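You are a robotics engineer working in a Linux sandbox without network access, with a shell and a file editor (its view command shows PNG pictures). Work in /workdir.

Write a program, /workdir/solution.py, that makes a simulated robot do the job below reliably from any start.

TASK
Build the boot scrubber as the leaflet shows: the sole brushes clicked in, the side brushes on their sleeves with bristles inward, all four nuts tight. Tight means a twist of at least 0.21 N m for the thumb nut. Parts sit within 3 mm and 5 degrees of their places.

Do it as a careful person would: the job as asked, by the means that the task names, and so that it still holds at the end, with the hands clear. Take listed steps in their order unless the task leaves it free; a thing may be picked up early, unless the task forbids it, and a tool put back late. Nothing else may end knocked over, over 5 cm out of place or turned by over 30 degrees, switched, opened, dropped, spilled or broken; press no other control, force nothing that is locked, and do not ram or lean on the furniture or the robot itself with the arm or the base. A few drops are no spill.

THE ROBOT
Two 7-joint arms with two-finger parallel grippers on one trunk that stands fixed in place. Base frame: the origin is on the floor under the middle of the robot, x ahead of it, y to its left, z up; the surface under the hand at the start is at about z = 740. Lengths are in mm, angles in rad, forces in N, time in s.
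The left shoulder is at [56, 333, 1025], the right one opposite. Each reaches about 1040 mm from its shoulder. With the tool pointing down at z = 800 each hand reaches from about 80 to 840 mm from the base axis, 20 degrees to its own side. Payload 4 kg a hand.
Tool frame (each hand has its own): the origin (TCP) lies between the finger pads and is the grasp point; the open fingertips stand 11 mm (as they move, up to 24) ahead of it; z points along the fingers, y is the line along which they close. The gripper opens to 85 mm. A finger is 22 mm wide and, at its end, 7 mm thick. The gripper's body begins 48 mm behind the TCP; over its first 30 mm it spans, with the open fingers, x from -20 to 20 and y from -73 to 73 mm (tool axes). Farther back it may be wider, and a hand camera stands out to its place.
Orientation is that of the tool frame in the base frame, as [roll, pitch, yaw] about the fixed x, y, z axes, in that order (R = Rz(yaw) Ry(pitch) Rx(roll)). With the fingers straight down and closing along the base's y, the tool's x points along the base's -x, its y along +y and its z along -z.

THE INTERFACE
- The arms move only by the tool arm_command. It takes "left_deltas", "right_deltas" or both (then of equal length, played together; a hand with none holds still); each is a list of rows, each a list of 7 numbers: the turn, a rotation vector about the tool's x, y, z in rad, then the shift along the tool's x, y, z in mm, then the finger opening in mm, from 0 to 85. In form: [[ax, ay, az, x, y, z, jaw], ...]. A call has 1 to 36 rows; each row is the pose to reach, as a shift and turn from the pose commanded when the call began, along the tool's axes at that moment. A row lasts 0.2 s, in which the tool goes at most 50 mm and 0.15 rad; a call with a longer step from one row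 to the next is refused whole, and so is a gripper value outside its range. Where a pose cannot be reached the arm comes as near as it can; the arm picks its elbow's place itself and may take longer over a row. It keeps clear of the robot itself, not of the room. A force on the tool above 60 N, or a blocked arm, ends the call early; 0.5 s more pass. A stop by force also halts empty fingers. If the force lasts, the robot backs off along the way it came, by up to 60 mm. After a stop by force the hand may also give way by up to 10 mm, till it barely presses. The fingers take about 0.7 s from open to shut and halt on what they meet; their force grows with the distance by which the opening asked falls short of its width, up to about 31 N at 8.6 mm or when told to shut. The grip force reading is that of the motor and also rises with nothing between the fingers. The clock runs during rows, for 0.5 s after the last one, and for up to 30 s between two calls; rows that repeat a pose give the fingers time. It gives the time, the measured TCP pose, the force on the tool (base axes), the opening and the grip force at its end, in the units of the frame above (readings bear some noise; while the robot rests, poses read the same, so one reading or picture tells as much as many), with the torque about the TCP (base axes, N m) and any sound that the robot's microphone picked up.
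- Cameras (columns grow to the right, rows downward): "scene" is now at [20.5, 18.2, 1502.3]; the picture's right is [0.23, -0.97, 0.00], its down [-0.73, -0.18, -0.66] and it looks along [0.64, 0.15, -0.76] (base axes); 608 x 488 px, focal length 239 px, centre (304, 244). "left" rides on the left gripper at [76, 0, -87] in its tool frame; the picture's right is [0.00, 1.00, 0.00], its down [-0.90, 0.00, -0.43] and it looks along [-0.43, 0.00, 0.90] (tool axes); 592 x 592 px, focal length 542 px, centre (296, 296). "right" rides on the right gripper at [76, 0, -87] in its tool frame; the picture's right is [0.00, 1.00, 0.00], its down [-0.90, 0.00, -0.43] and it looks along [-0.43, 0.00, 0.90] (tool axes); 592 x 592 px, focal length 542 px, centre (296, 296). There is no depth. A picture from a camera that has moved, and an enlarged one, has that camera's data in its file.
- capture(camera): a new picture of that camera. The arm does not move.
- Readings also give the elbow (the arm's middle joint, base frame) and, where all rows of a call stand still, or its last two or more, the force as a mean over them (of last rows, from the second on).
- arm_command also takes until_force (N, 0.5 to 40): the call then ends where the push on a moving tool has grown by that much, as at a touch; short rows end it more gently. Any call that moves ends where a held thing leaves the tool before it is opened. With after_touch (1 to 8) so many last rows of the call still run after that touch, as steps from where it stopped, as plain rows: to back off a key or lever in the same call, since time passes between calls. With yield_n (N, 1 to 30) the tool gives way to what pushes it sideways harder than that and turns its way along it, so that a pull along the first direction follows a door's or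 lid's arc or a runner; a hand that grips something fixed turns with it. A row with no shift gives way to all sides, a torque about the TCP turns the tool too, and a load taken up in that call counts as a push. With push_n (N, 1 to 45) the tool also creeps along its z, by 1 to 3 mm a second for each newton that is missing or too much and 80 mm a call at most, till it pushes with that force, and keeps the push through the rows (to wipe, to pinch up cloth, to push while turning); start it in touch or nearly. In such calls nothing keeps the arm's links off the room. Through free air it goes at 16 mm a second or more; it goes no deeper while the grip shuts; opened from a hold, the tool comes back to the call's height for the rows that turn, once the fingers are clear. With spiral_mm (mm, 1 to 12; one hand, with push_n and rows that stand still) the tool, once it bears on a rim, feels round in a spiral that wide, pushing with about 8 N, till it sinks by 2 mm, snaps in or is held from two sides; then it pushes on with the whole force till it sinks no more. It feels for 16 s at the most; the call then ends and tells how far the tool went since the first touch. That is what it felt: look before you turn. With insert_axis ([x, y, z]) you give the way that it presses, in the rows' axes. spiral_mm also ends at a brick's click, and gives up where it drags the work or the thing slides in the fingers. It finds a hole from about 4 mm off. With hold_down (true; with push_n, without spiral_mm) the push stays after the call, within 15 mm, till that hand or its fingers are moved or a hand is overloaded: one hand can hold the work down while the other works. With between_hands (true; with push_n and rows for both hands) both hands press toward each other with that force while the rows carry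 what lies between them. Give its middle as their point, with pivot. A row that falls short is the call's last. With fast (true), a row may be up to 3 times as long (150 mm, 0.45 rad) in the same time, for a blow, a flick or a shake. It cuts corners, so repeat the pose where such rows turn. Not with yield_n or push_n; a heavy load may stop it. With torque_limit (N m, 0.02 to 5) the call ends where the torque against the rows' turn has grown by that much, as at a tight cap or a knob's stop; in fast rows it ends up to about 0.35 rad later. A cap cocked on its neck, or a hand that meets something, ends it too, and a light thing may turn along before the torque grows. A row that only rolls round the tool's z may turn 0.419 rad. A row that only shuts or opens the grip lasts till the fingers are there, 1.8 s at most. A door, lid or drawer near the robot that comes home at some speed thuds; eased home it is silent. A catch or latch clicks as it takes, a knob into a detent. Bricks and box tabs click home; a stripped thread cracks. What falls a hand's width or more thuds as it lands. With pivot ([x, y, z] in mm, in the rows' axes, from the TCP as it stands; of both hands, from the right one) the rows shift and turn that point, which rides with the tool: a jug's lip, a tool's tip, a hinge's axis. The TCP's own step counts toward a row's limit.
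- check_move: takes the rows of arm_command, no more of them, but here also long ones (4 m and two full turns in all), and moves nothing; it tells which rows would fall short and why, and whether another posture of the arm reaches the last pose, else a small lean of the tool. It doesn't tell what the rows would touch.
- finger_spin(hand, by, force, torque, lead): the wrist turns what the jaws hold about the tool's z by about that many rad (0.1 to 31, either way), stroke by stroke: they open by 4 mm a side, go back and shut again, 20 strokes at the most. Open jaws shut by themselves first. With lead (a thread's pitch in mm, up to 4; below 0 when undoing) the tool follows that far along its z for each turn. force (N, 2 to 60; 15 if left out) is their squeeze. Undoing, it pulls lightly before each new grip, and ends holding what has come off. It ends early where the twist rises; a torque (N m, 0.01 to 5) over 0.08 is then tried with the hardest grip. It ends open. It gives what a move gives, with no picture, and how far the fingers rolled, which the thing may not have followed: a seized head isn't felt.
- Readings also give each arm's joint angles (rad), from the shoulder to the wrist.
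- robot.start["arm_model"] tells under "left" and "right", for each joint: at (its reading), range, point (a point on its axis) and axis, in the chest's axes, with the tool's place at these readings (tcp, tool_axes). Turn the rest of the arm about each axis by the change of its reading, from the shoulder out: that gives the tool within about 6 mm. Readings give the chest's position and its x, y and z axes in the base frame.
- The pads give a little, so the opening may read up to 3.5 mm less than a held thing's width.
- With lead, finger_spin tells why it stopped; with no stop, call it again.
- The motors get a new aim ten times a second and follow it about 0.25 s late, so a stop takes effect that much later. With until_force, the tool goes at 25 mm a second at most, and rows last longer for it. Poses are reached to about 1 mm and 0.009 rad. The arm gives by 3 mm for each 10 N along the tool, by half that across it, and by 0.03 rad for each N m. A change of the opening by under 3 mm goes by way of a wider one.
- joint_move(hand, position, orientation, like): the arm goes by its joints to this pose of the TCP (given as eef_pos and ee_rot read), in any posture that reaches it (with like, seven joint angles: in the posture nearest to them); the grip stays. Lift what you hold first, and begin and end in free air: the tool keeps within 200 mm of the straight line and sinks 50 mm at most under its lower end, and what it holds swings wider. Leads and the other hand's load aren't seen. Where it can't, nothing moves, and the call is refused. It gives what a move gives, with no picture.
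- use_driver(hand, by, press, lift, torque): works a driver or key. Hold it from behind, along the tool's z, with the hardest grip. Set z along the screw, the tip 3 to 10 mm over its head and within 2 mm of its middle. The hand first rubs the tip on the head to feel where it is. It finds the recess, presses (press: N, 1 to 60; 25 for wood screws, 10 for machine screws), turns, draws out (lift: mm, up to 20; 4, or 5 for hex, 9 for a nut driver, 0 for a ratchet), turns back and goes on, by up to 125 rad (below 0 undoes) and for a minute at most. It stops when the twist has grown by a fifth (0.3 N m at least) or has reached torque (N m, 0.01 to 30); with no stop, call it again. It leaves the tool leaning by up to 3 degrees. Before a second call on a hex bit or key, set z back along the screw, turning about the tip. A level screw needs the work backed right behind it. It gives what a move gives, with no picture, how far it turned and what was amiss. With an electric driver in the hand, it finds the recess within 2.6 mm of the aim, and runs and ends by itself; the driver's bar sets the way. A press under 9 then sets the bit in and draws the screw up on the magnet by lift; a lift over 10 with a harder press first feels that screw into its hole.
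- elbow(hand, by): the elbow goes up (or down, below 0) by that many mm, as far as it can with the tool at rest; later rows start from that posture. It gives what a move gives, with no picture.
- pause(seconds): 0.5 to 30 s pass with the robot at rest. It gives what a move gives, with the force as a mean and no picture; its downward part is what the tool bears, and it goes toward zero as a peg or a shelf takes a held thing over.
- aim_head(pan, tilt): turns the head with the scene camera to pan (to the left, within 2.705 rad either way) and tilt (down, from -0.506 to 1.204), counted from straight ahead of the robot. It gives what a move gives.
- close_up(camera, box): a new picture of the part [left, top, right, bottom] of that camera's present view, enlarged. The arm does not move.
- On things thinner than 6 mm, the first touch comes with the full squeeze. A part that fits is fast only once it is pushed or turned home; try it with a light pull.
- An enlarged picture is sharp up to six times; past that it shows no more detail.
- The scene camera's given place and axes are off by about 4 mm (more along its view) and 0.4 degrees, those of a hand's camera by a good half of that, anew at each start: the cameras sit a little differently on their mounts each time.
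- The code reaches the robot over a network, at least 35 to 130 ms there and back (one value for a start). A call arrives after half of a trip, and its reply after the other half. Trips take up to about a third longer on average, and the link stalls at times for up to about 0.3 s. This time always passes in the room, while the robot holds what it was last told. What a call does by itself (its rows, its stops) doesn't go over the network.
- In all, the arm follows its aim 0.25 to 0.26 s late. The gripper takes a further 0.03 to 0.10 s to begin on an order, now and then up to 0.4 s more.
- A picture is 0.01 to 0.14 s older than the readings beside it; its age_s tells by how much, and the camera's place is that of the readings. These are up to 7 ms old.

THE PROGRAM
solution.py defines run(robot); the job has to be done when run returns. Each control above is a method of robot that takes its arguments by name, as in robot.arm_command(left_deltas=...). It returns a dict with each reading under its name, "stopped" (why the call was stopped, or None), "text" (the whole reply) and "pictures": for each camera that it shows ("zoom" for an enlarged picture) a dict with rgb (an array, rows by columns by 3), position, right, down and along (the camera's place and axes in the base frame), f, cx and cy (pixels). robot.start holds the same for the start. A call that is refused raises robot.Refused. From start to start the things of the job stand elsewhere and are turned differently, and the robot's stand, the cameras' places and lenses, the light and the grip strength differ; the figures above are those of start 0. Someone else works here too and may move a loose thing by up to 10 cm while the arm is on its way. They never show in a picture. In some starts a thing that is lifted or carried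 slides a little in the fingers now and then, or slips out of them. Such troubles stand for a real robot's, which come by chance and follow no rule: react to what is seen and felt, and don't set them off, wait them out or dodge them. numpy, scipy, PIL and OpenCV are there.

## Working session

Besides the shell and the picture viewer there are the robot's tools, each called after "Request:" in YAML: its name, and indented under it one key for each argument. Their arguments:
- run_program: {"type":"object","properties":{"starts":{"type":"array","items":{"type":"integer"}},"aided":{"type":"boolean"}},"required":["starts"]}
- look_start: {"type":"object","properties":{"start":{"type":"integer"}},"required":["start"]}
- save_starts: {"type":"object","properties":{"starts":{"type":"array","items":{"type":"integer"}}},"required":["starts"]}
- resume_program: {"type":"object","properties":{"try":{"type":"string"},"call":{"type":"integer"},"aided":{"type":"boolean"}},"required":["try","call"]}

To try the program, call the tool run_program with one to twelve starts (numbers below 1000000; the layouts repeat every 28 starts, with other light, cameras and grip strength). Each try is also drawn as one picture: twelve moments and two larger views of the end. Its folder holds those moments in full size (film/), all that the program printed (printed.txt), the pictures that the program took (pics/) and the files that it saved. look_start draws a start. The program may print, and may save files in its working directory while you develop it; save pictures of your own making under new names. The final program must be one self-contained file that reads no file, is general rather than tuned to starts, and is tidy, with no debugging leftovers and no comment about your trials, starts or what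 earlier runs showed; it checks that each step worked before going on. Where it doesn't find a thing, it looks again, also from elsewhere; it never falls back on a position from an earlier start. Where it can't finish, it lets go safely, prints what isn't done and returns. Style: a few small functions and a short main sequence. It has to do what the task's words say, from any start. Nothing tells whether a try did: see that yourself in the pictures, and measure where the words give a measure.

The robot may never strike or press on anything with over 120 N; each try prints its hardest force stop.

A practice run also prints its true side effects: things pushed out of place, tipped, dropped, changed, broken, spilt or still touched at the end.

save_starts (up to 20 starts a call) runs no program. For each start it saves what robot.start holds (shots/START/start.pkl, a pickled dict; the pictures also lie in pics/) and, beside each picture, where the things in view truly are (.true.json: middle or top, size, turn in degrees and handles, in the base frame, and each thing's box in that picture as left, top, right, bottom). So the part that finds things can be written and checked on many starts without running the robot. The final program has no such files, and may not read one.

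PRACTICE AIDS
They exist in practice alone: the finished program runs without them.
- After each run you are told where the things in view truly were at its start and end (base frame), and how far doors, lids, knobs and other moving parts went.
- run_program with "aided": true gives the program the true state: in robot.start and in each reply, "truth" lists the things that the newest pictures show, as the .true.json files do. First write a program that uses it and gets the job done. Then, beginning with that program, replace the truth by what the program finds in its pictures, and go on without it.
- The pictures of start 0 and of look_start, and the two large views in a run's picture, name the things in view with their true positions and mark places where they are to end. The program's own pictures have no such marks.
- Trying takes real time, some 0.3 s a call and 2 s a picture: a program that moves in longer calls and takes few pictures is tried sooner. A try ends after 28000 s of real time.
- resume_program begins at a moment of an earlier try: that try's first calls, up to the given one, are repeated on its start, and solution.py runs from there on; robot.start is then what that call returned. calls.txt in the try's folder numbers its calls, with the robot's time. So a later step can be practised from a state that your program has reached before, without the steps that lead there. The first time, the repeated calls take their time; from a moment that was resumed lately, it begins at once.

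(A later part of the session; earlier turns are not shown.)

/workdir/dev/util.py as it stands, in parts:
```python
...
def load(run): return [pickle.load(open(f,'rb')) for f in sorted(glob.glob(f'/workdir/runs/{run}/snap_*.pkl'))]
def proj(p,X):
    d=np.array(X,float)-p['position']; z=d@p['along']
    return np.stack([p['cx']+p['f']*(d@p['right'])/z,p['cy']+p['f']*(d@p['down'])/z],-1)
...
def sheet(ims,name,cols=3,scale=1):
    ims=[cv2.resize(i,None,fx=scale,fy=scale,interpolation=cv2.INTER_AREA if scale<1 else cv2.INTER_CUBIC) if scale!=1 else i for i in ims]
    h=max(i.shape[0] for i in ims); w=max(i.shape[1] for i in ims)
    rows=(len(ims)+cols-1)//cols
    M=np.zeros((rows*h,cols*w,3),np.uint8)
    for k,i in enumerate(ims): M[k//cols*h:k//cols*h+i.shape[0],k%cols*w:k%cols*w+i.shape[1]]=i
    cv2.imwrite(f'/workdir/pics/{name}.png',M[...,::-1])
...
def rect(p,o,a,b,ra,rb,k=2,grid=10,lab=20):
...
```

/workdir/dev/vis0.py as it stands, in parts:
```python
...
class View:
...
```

View /workdir/pics/a.png

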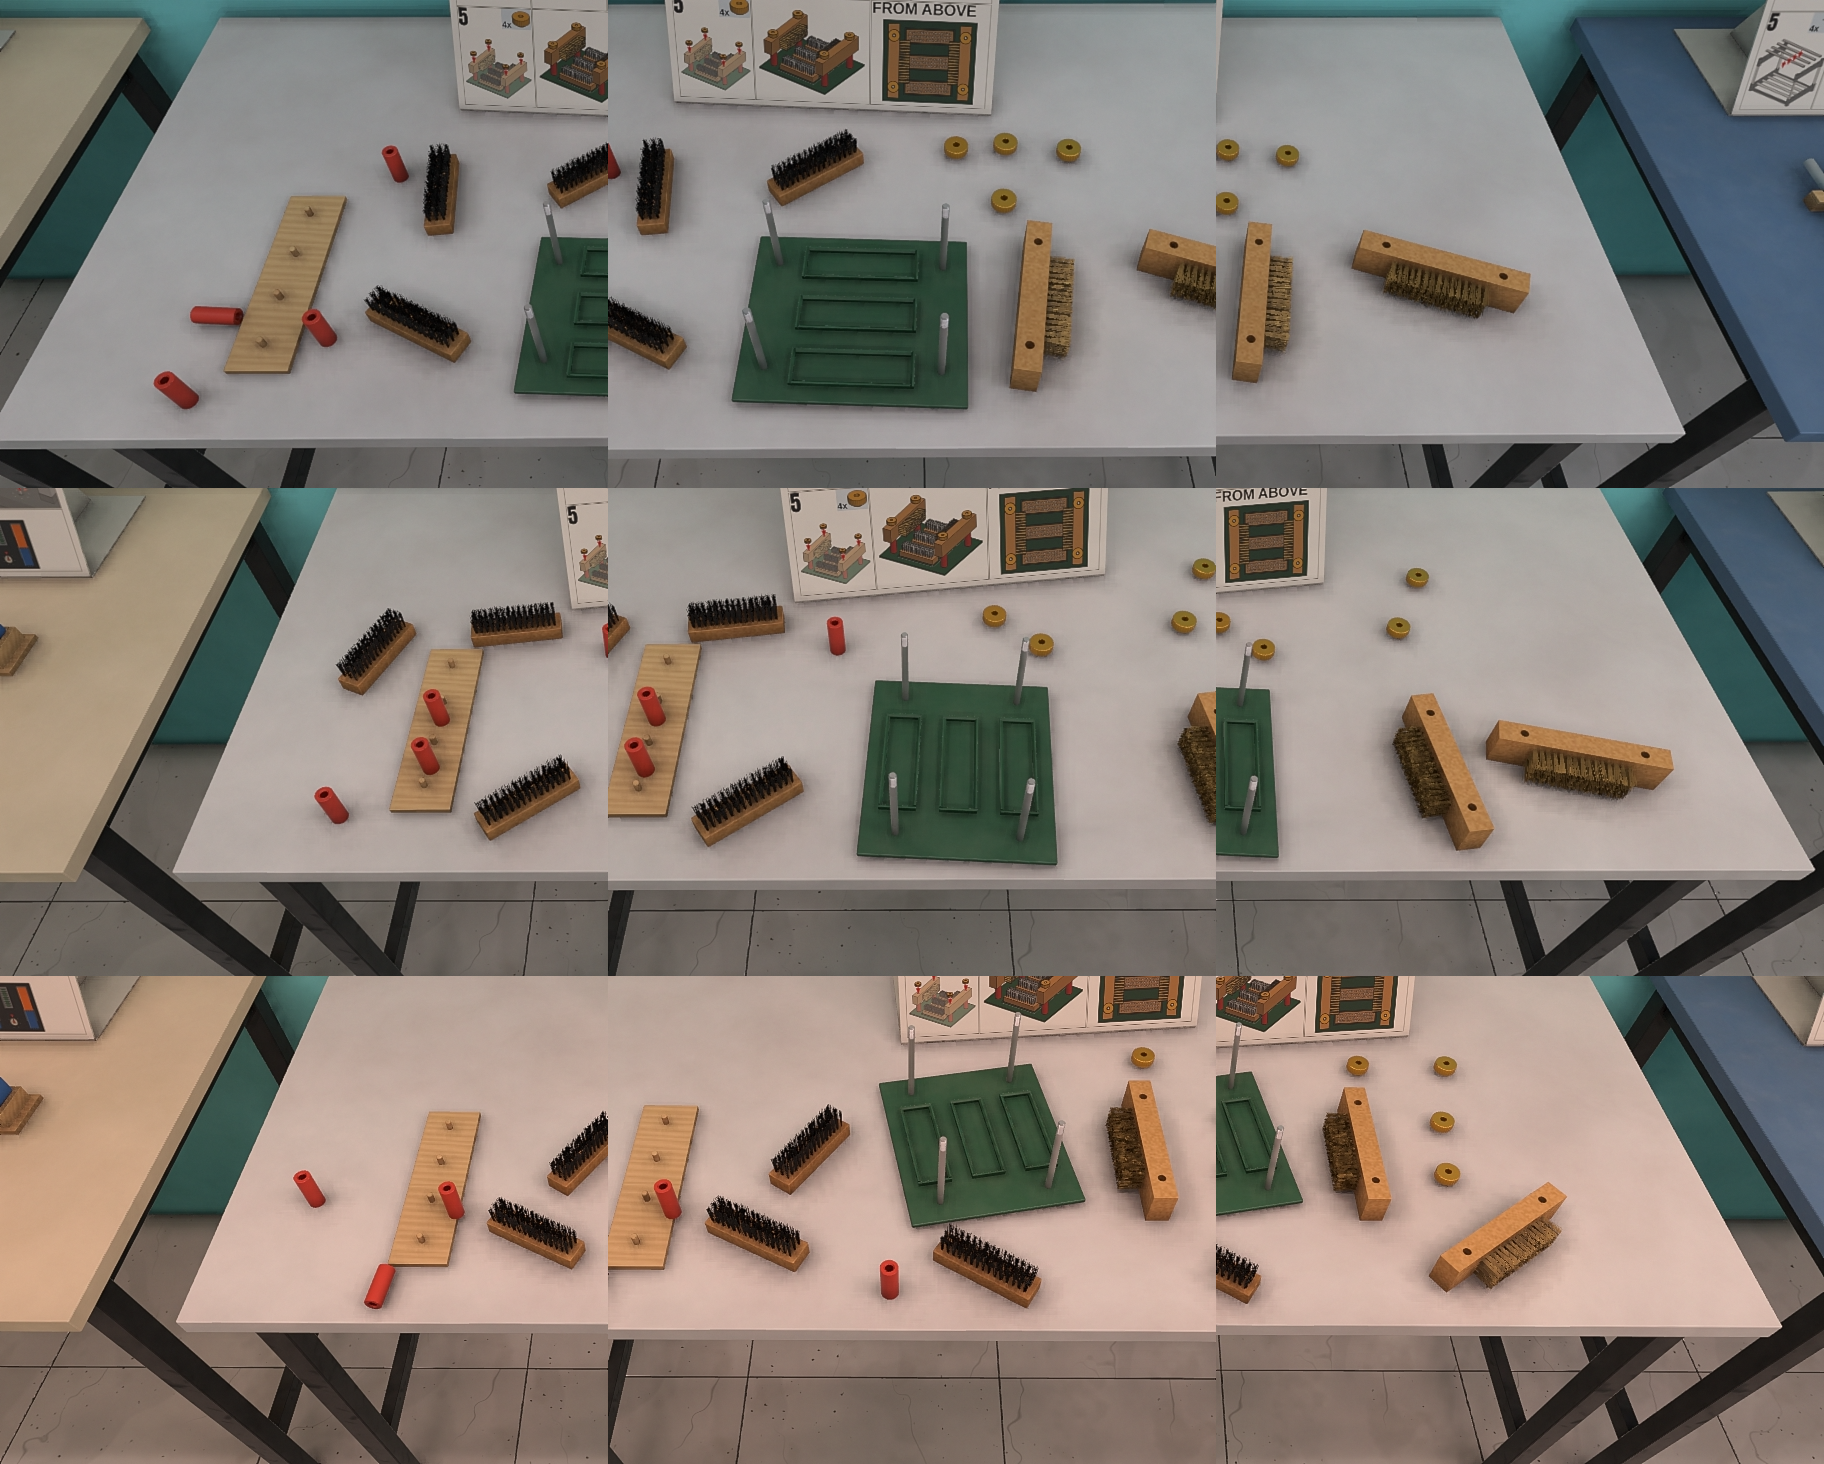

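View /workdir/pics/b.png

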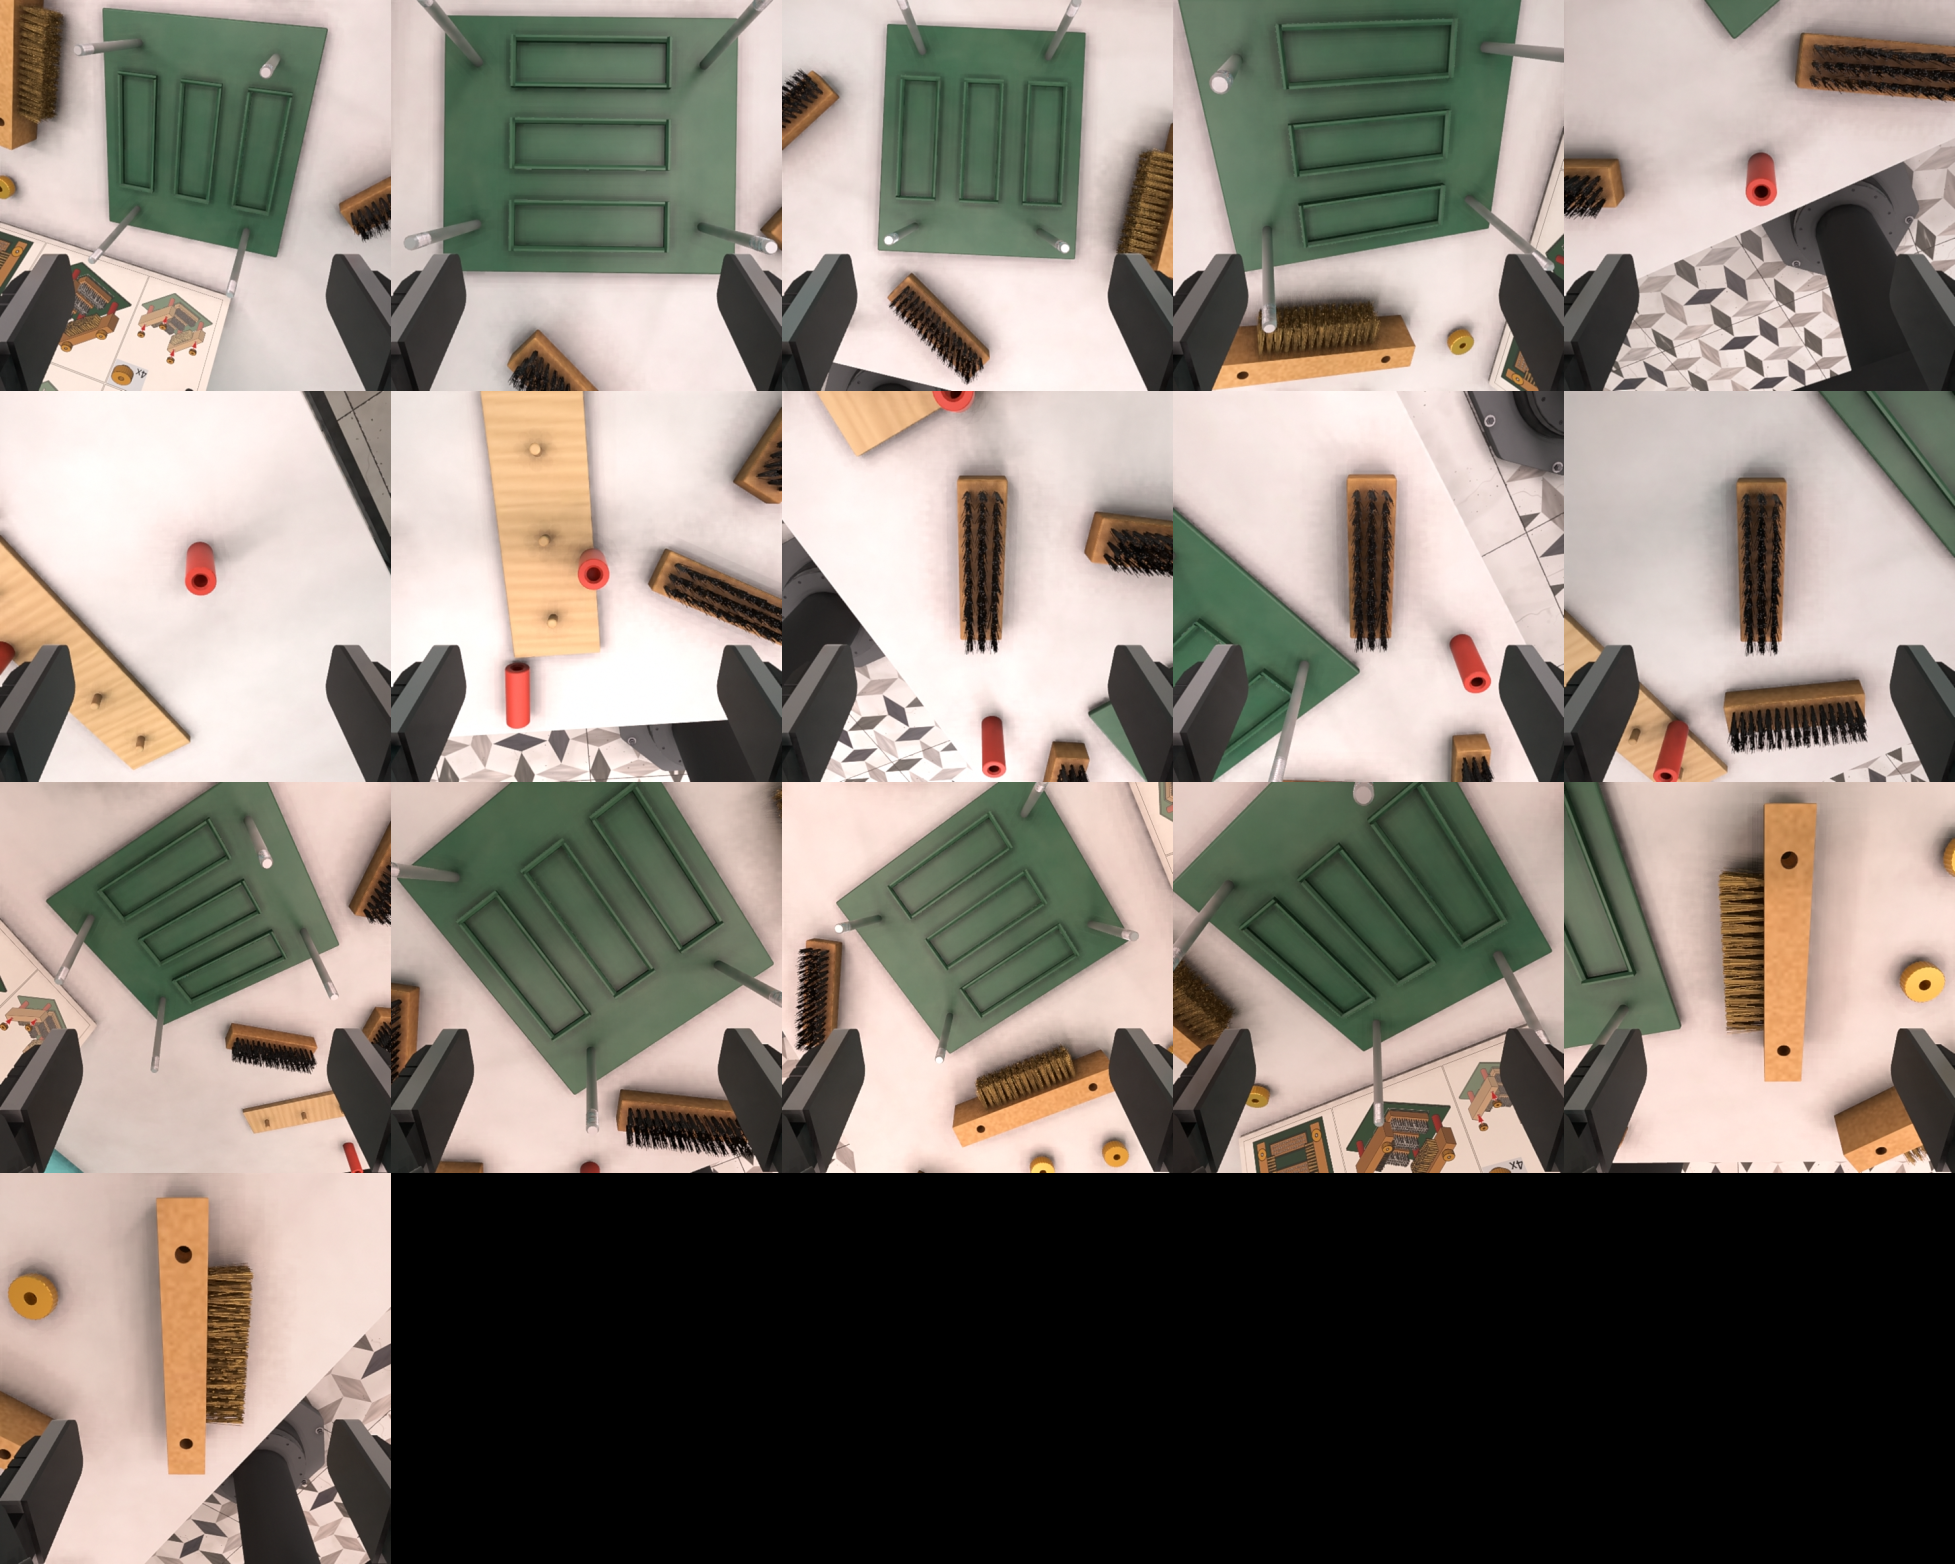

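```bash
cd /workdir/dev && cat > t.py <<'E'
from util import *
ims=[]
for r in ('006_start0','007_start0'):
    S=load(r)
    print([(i,s['tag'],s['cam'][0]) for i,s in enumerate(S)])
    ims+=[s['pic']['rgb'] for s in S if s['cam']!='scene']
sheet(ims,'a',6,0.55)
import vis0
for st in (4,7,13,17,20,26):
  S=load(f'008_start{st}')
  for cam in ('scene','left','right'):
    out={}
    for s in S:
        if s['cam']!=cam or s['tag']=='scene': continue
        v=vis0.View(s['pic'])
        for t in s['truth']:
            c=np.array(t['centre'],float); a=np.radians(t['yaw']); ex=np.array([np.cos(a),np.sin(a),0]); ey=np.array([-ex[1],ex[0],0]); n=t['name']; P={}
            if n=='thumb nut': P['nut']=[c+[9*np.cos(k),9*np.sin(k),8] for k in range(6)]
            if n=='spacer sleeve': P['slv']=[c]
            if n=='side brush': P['side']=[c+ex*k-14*ey+[0,0,22] for k in(-40,0,40)]; P['bri']=[c+ex*k+14*ey+[0,0,10] for k in range(-40,40,3)]
            if n=='sole brush': P['blk']=[c+ex*k+[0,0,12] for k in range(-40,40,3)]
            if 'plate' in n: P['pl']=[c+ex*k+ey*j+[0,0,-50] for k in(-100,0,100) for j in(-33,33)]
            for k,p in P.items():
                for u,w in proj(s['pic'],p).astype(int):
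                    if 0<=u<v.h.shape[1] and 0<=w<v.h.shape[0]*(1 if cam=='scene' else .63): out.setdefault(k,[]).append([(v.h[w,u]+60)%360-60,v.s[w,u]*100,v.v[w,u]*100])
    print(st,cam[0],' '.join(k+':'+'/'.join('%d-%d'%tuple(x) for x in np.percentile(out[k],[15,85],axis=0).T) for k in sorted(out)))
E
python t.py
```

```text
[(0, 'sole_pre', 'l'), (1, 'sole_grip', 'l'), (2, 'sole_lift', 'l'), (3, 'sole_over', 'l'), (4, 'sole_hover', 'l'), (5, 'sole_in', 'l'), (6, 'sole_done', 'l'), (7, 'sl_pre', 'l'), (8, 'sl_lift', 'l'), (9, 'sl_over', 'l'), (10, 'sl_over', 's'), (11, 'sl_low', 'l'), (12, 'sl_open', 'l'), (13, 'side_pre', 'r'), (14, 'side_grip', 'r'), (15, 'side_lift', 'r')]
[(0, 'side_over', 'r'), (1, 'side_over', 's'), (2, 'side_in', 'r'), (3, 'side_low', 'r'), (4, 'nut_pre', 'r'), (5, 'nut_over', 'r'), (6, 'nut_on', 'r'), (7, 'nut_spun', 'r'), (8, 'nut_done', 'r'), (9, 'nut_pre', 'r'), (10, 'nut_over', 'r'), (11, 'nut_on', 'r'), (12, 'nut_spun', 'r'), (13, 'nut_done', 'r')]
4 s blk:22-29/28-54/6-21 bri:36-38/44-63/30-70 nut:35-46/1-70/67-91 pl:140-142/36-37/40-46 side:33-33/51-54/93-99 slv:5-5/71-72/74-79
4 l blk:15-30/18-50/4-16 pl:138-143/27-37/43-48 slv:4-5/63-69/59-81
4 r blk:19-25/39-57/9-26 bri:36-39/50-74/25-54 pl:136-143/22-38/43-52 side:32-34/49-53/86-94
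7 s blk:13-189/6-39/5-15 bri:35-36/45-51/50-72 nut:36-44/9-72/65-85 pl:143-148/11-42/42-49 side:31-32/51-53/89-94 slv:3-4/69-72/76-81
7 l blk:9-37/7-37/4-16 bri:35-36/46-56/33-58 pl:140-142/21-32/45-52 side:32-33/48-51/88-96 slv:3-5/60-69/74-96
7 r bri:35-39/45-64/31-65 nut:44-44/68-68/77-77 pl:138-142/22-31/46-54 side:32-34/47-48/86-96 slv:4-4/62-64/59-63
13 s blk:10-40/6-26/5-14 bri:35-37/46-57/40-74 nut:37-192/1-72/62-94 pl:139-143/33-36/39-45 side:32-33/51-53/92-97 slv:-10-101/0-35/83-93
13 l blk:22-31/17-48/4-19 bri:30-36/33-49/47-64 nut:43-43/69-69/79-80 pl:138-141/19-30/46-54 side:32-33/49-50/91-96 slv:4-4/61-68/85-95
13 r blk:21-28/18-51/7-17 bri:35-38/49-71/25-52 pl:137-140/21-28/45-55 side:33-33/50-51/81-86
17 s blk:0-31/4-39/8-24 bri:32-38/38-50/44-75 nut:40-45/53-69/71-79 pl:138-142/28-36/43-46 side:33-34/50-53/90-94 slv:4-5/68-69/73-77
17 l blk:13-28/11-50/5-18 pl:136-139/25-32/40-51 side:32-32/46-47/97-97 slv:4-5/58-66/58-76
17 r bri:34-37/48-71/26-60 nut:45-50/45-51/102-106 pl:135-140/20-29/49-58 side:31-32/46-49/93-98 slv:4-4/62-64/60-64
20 s blk:4-29/6-54/7-23 bri:36-38/52-62/33-55 nut:39-49/62-70/67-78 pl:141-143/33-36/39-46 side:31-32/52-53/94-97 slv:4-10/58-68/71-76
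20 l blk:22-29/31-59/6-21 pl:139-142/21-34/43-54 slv:5-7/62-69/58-72
20 r bri:37-39/49-62/30-55 nut:42-42/68-69/79-80 pl:139-143/21-32/44-56 side:32-33/48-50/85-92
26 s blk:17-27/23-54/7-16 bri:35-38/46-63/26-60 nut:39-105/1-68/67-94 pl:140-142/34-37/39-46 side:33-34/50-53/91-98 slv:5-5/70-72/79-88
26 l blk:17-26/18-49/7-19 bri:36-38/50-58/34-51 nut:44-45/66-67/75-76 pl:138-141/22-33/45-57 side:32-33/49-52/91-94 slv:4-4/61-83/39-86
26 r blk:20-29/17-72/8-26 bri:34-38/49-69/27-56 nut:39-48/53-71/80-101 pl:135-141/20-33/44-57 side:32-32/46-49/90-94
```

View /workdir/pics/a.png

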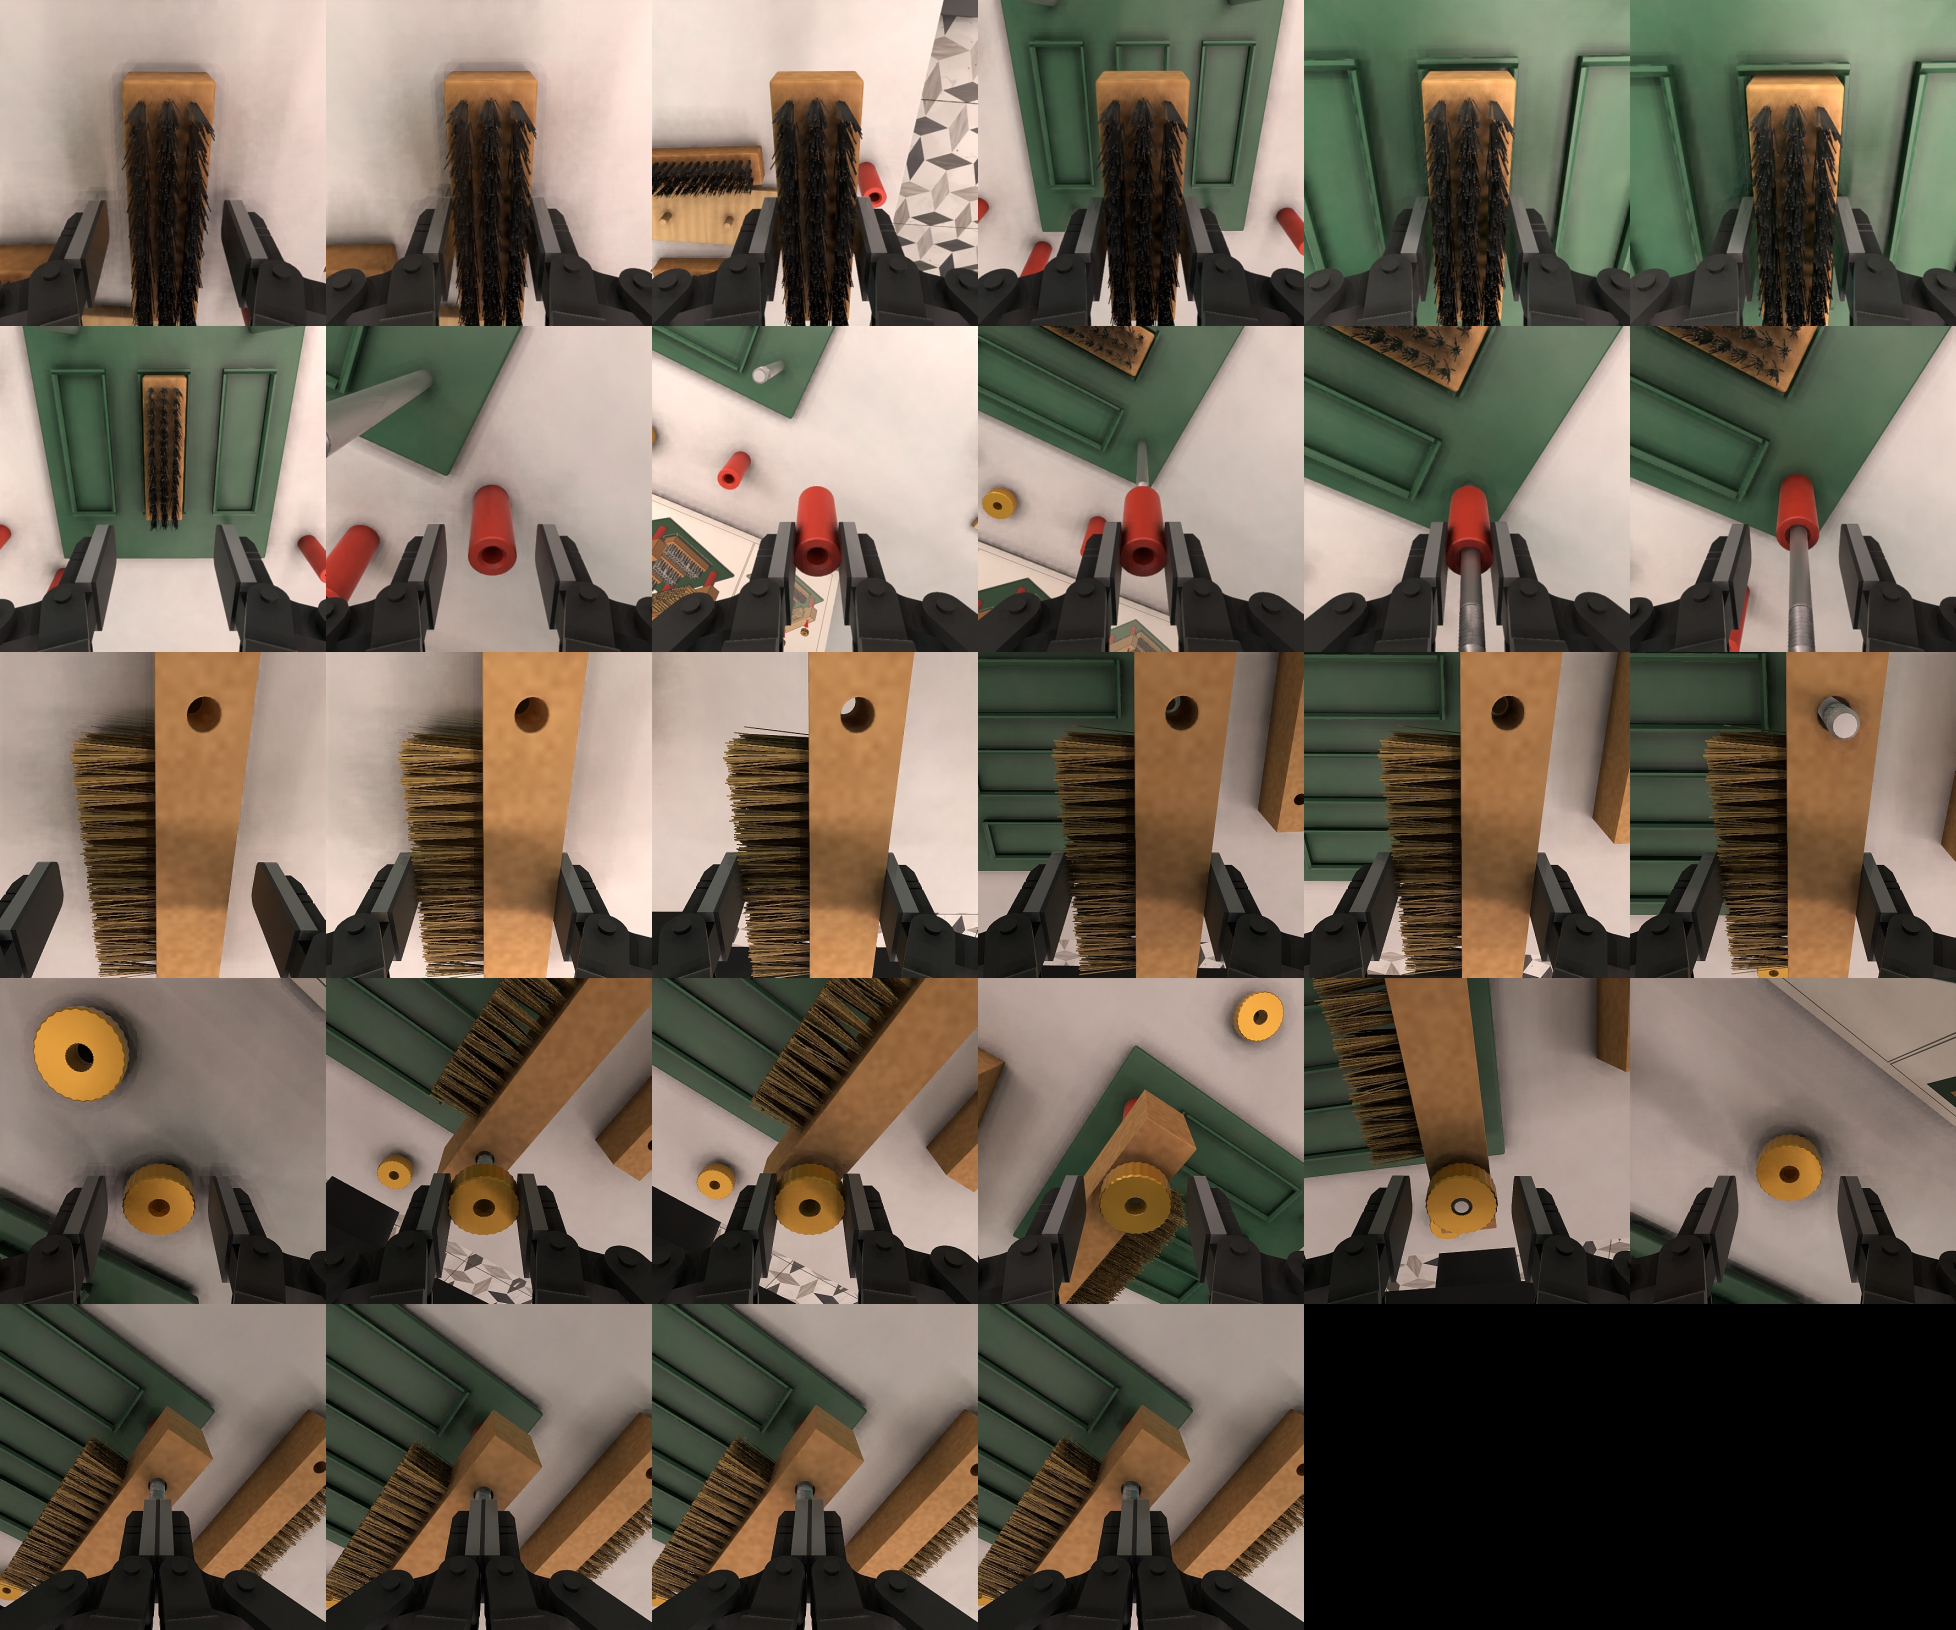

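```bash
cd /workdir/dev && cat > t.py <<'E'
from util import *
ims=[]
for st in (4,7,13,17,20,26):
    S=load(f'008_start{st}')
    L=[t for s in S for t in s['truth'] if t['name']=='leaflet']
    print(st,L[:1])
    if not L: continue
    t=L[0]; a=np.radians(t['yaw']); ex=np.array([np.cos(a),np.sin(a),0]); ey=np.array([-ex[1],ex[0],0])
    o=np.array([*t['centre'][:2],740])-96*ey; up=ey*np.sin(np.radians(27))+np.array([0,0,np.cos(np.radians(27))])
    if st in (13,20):
      for s in S[:3:2]: ims.append(rect(s['pic'],o,ex,-up,(-240,240),(-320,20),k=2,grid=20,lab=40))
sheet(ims,'a',2)
E
python t.py
```

```text
4 [{'name': 'leaflet', 'centre': [1015.0, -142.0, 873.0], 'size': [420.0, 193.0, 265.0], 'yaw': -91.0, 'tilt': 0, 'foot_top_z': [740.0, 1005.0]}]
7 [{'name': 'leaflet', 'centre': [861.0, 60.0, 873.0], 'size': [420.0, 193.0, 265.0], 'yaw': -87.0, 'tilt': 0, 'foot_top_z': [740.0, 1005.0]}]
13 [{'name': 'leaflet', 'centre': [907.0, 92.0, 873.0], 'size': [420.0, 193.0, 265.0], 'yaw': -94.0, 'tilt': 0, 'foot_top_z': [740.0, 1005.0]}]
17 [{'name': 'leaflet', 'centre': [811.0, -96.0, 873.0], 'size': [420.0, 193.0, 265.0], 'yaw': -86.0, 'tilt': 0, 'foot_top_z': [740.0, 1005.0]}]
20 [{'name': 'leaflet', 'centre': [912.0, -33.0, 873.0], 'size': [420.0, 193.0, 265.0], 'yaw': -83.0, 'tilt': 0, 'foot_top_z': [740.0, 1005.0]}]
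26 [{'name': 'leaflet', 'centre': [1003.0, -186.0, 873.0], 'size': [420.0, 193.0, 265.0], 'yaw': -85.0, 'tilt': 0, 'foot_top_z': [740.0, 1005.0]}]
```

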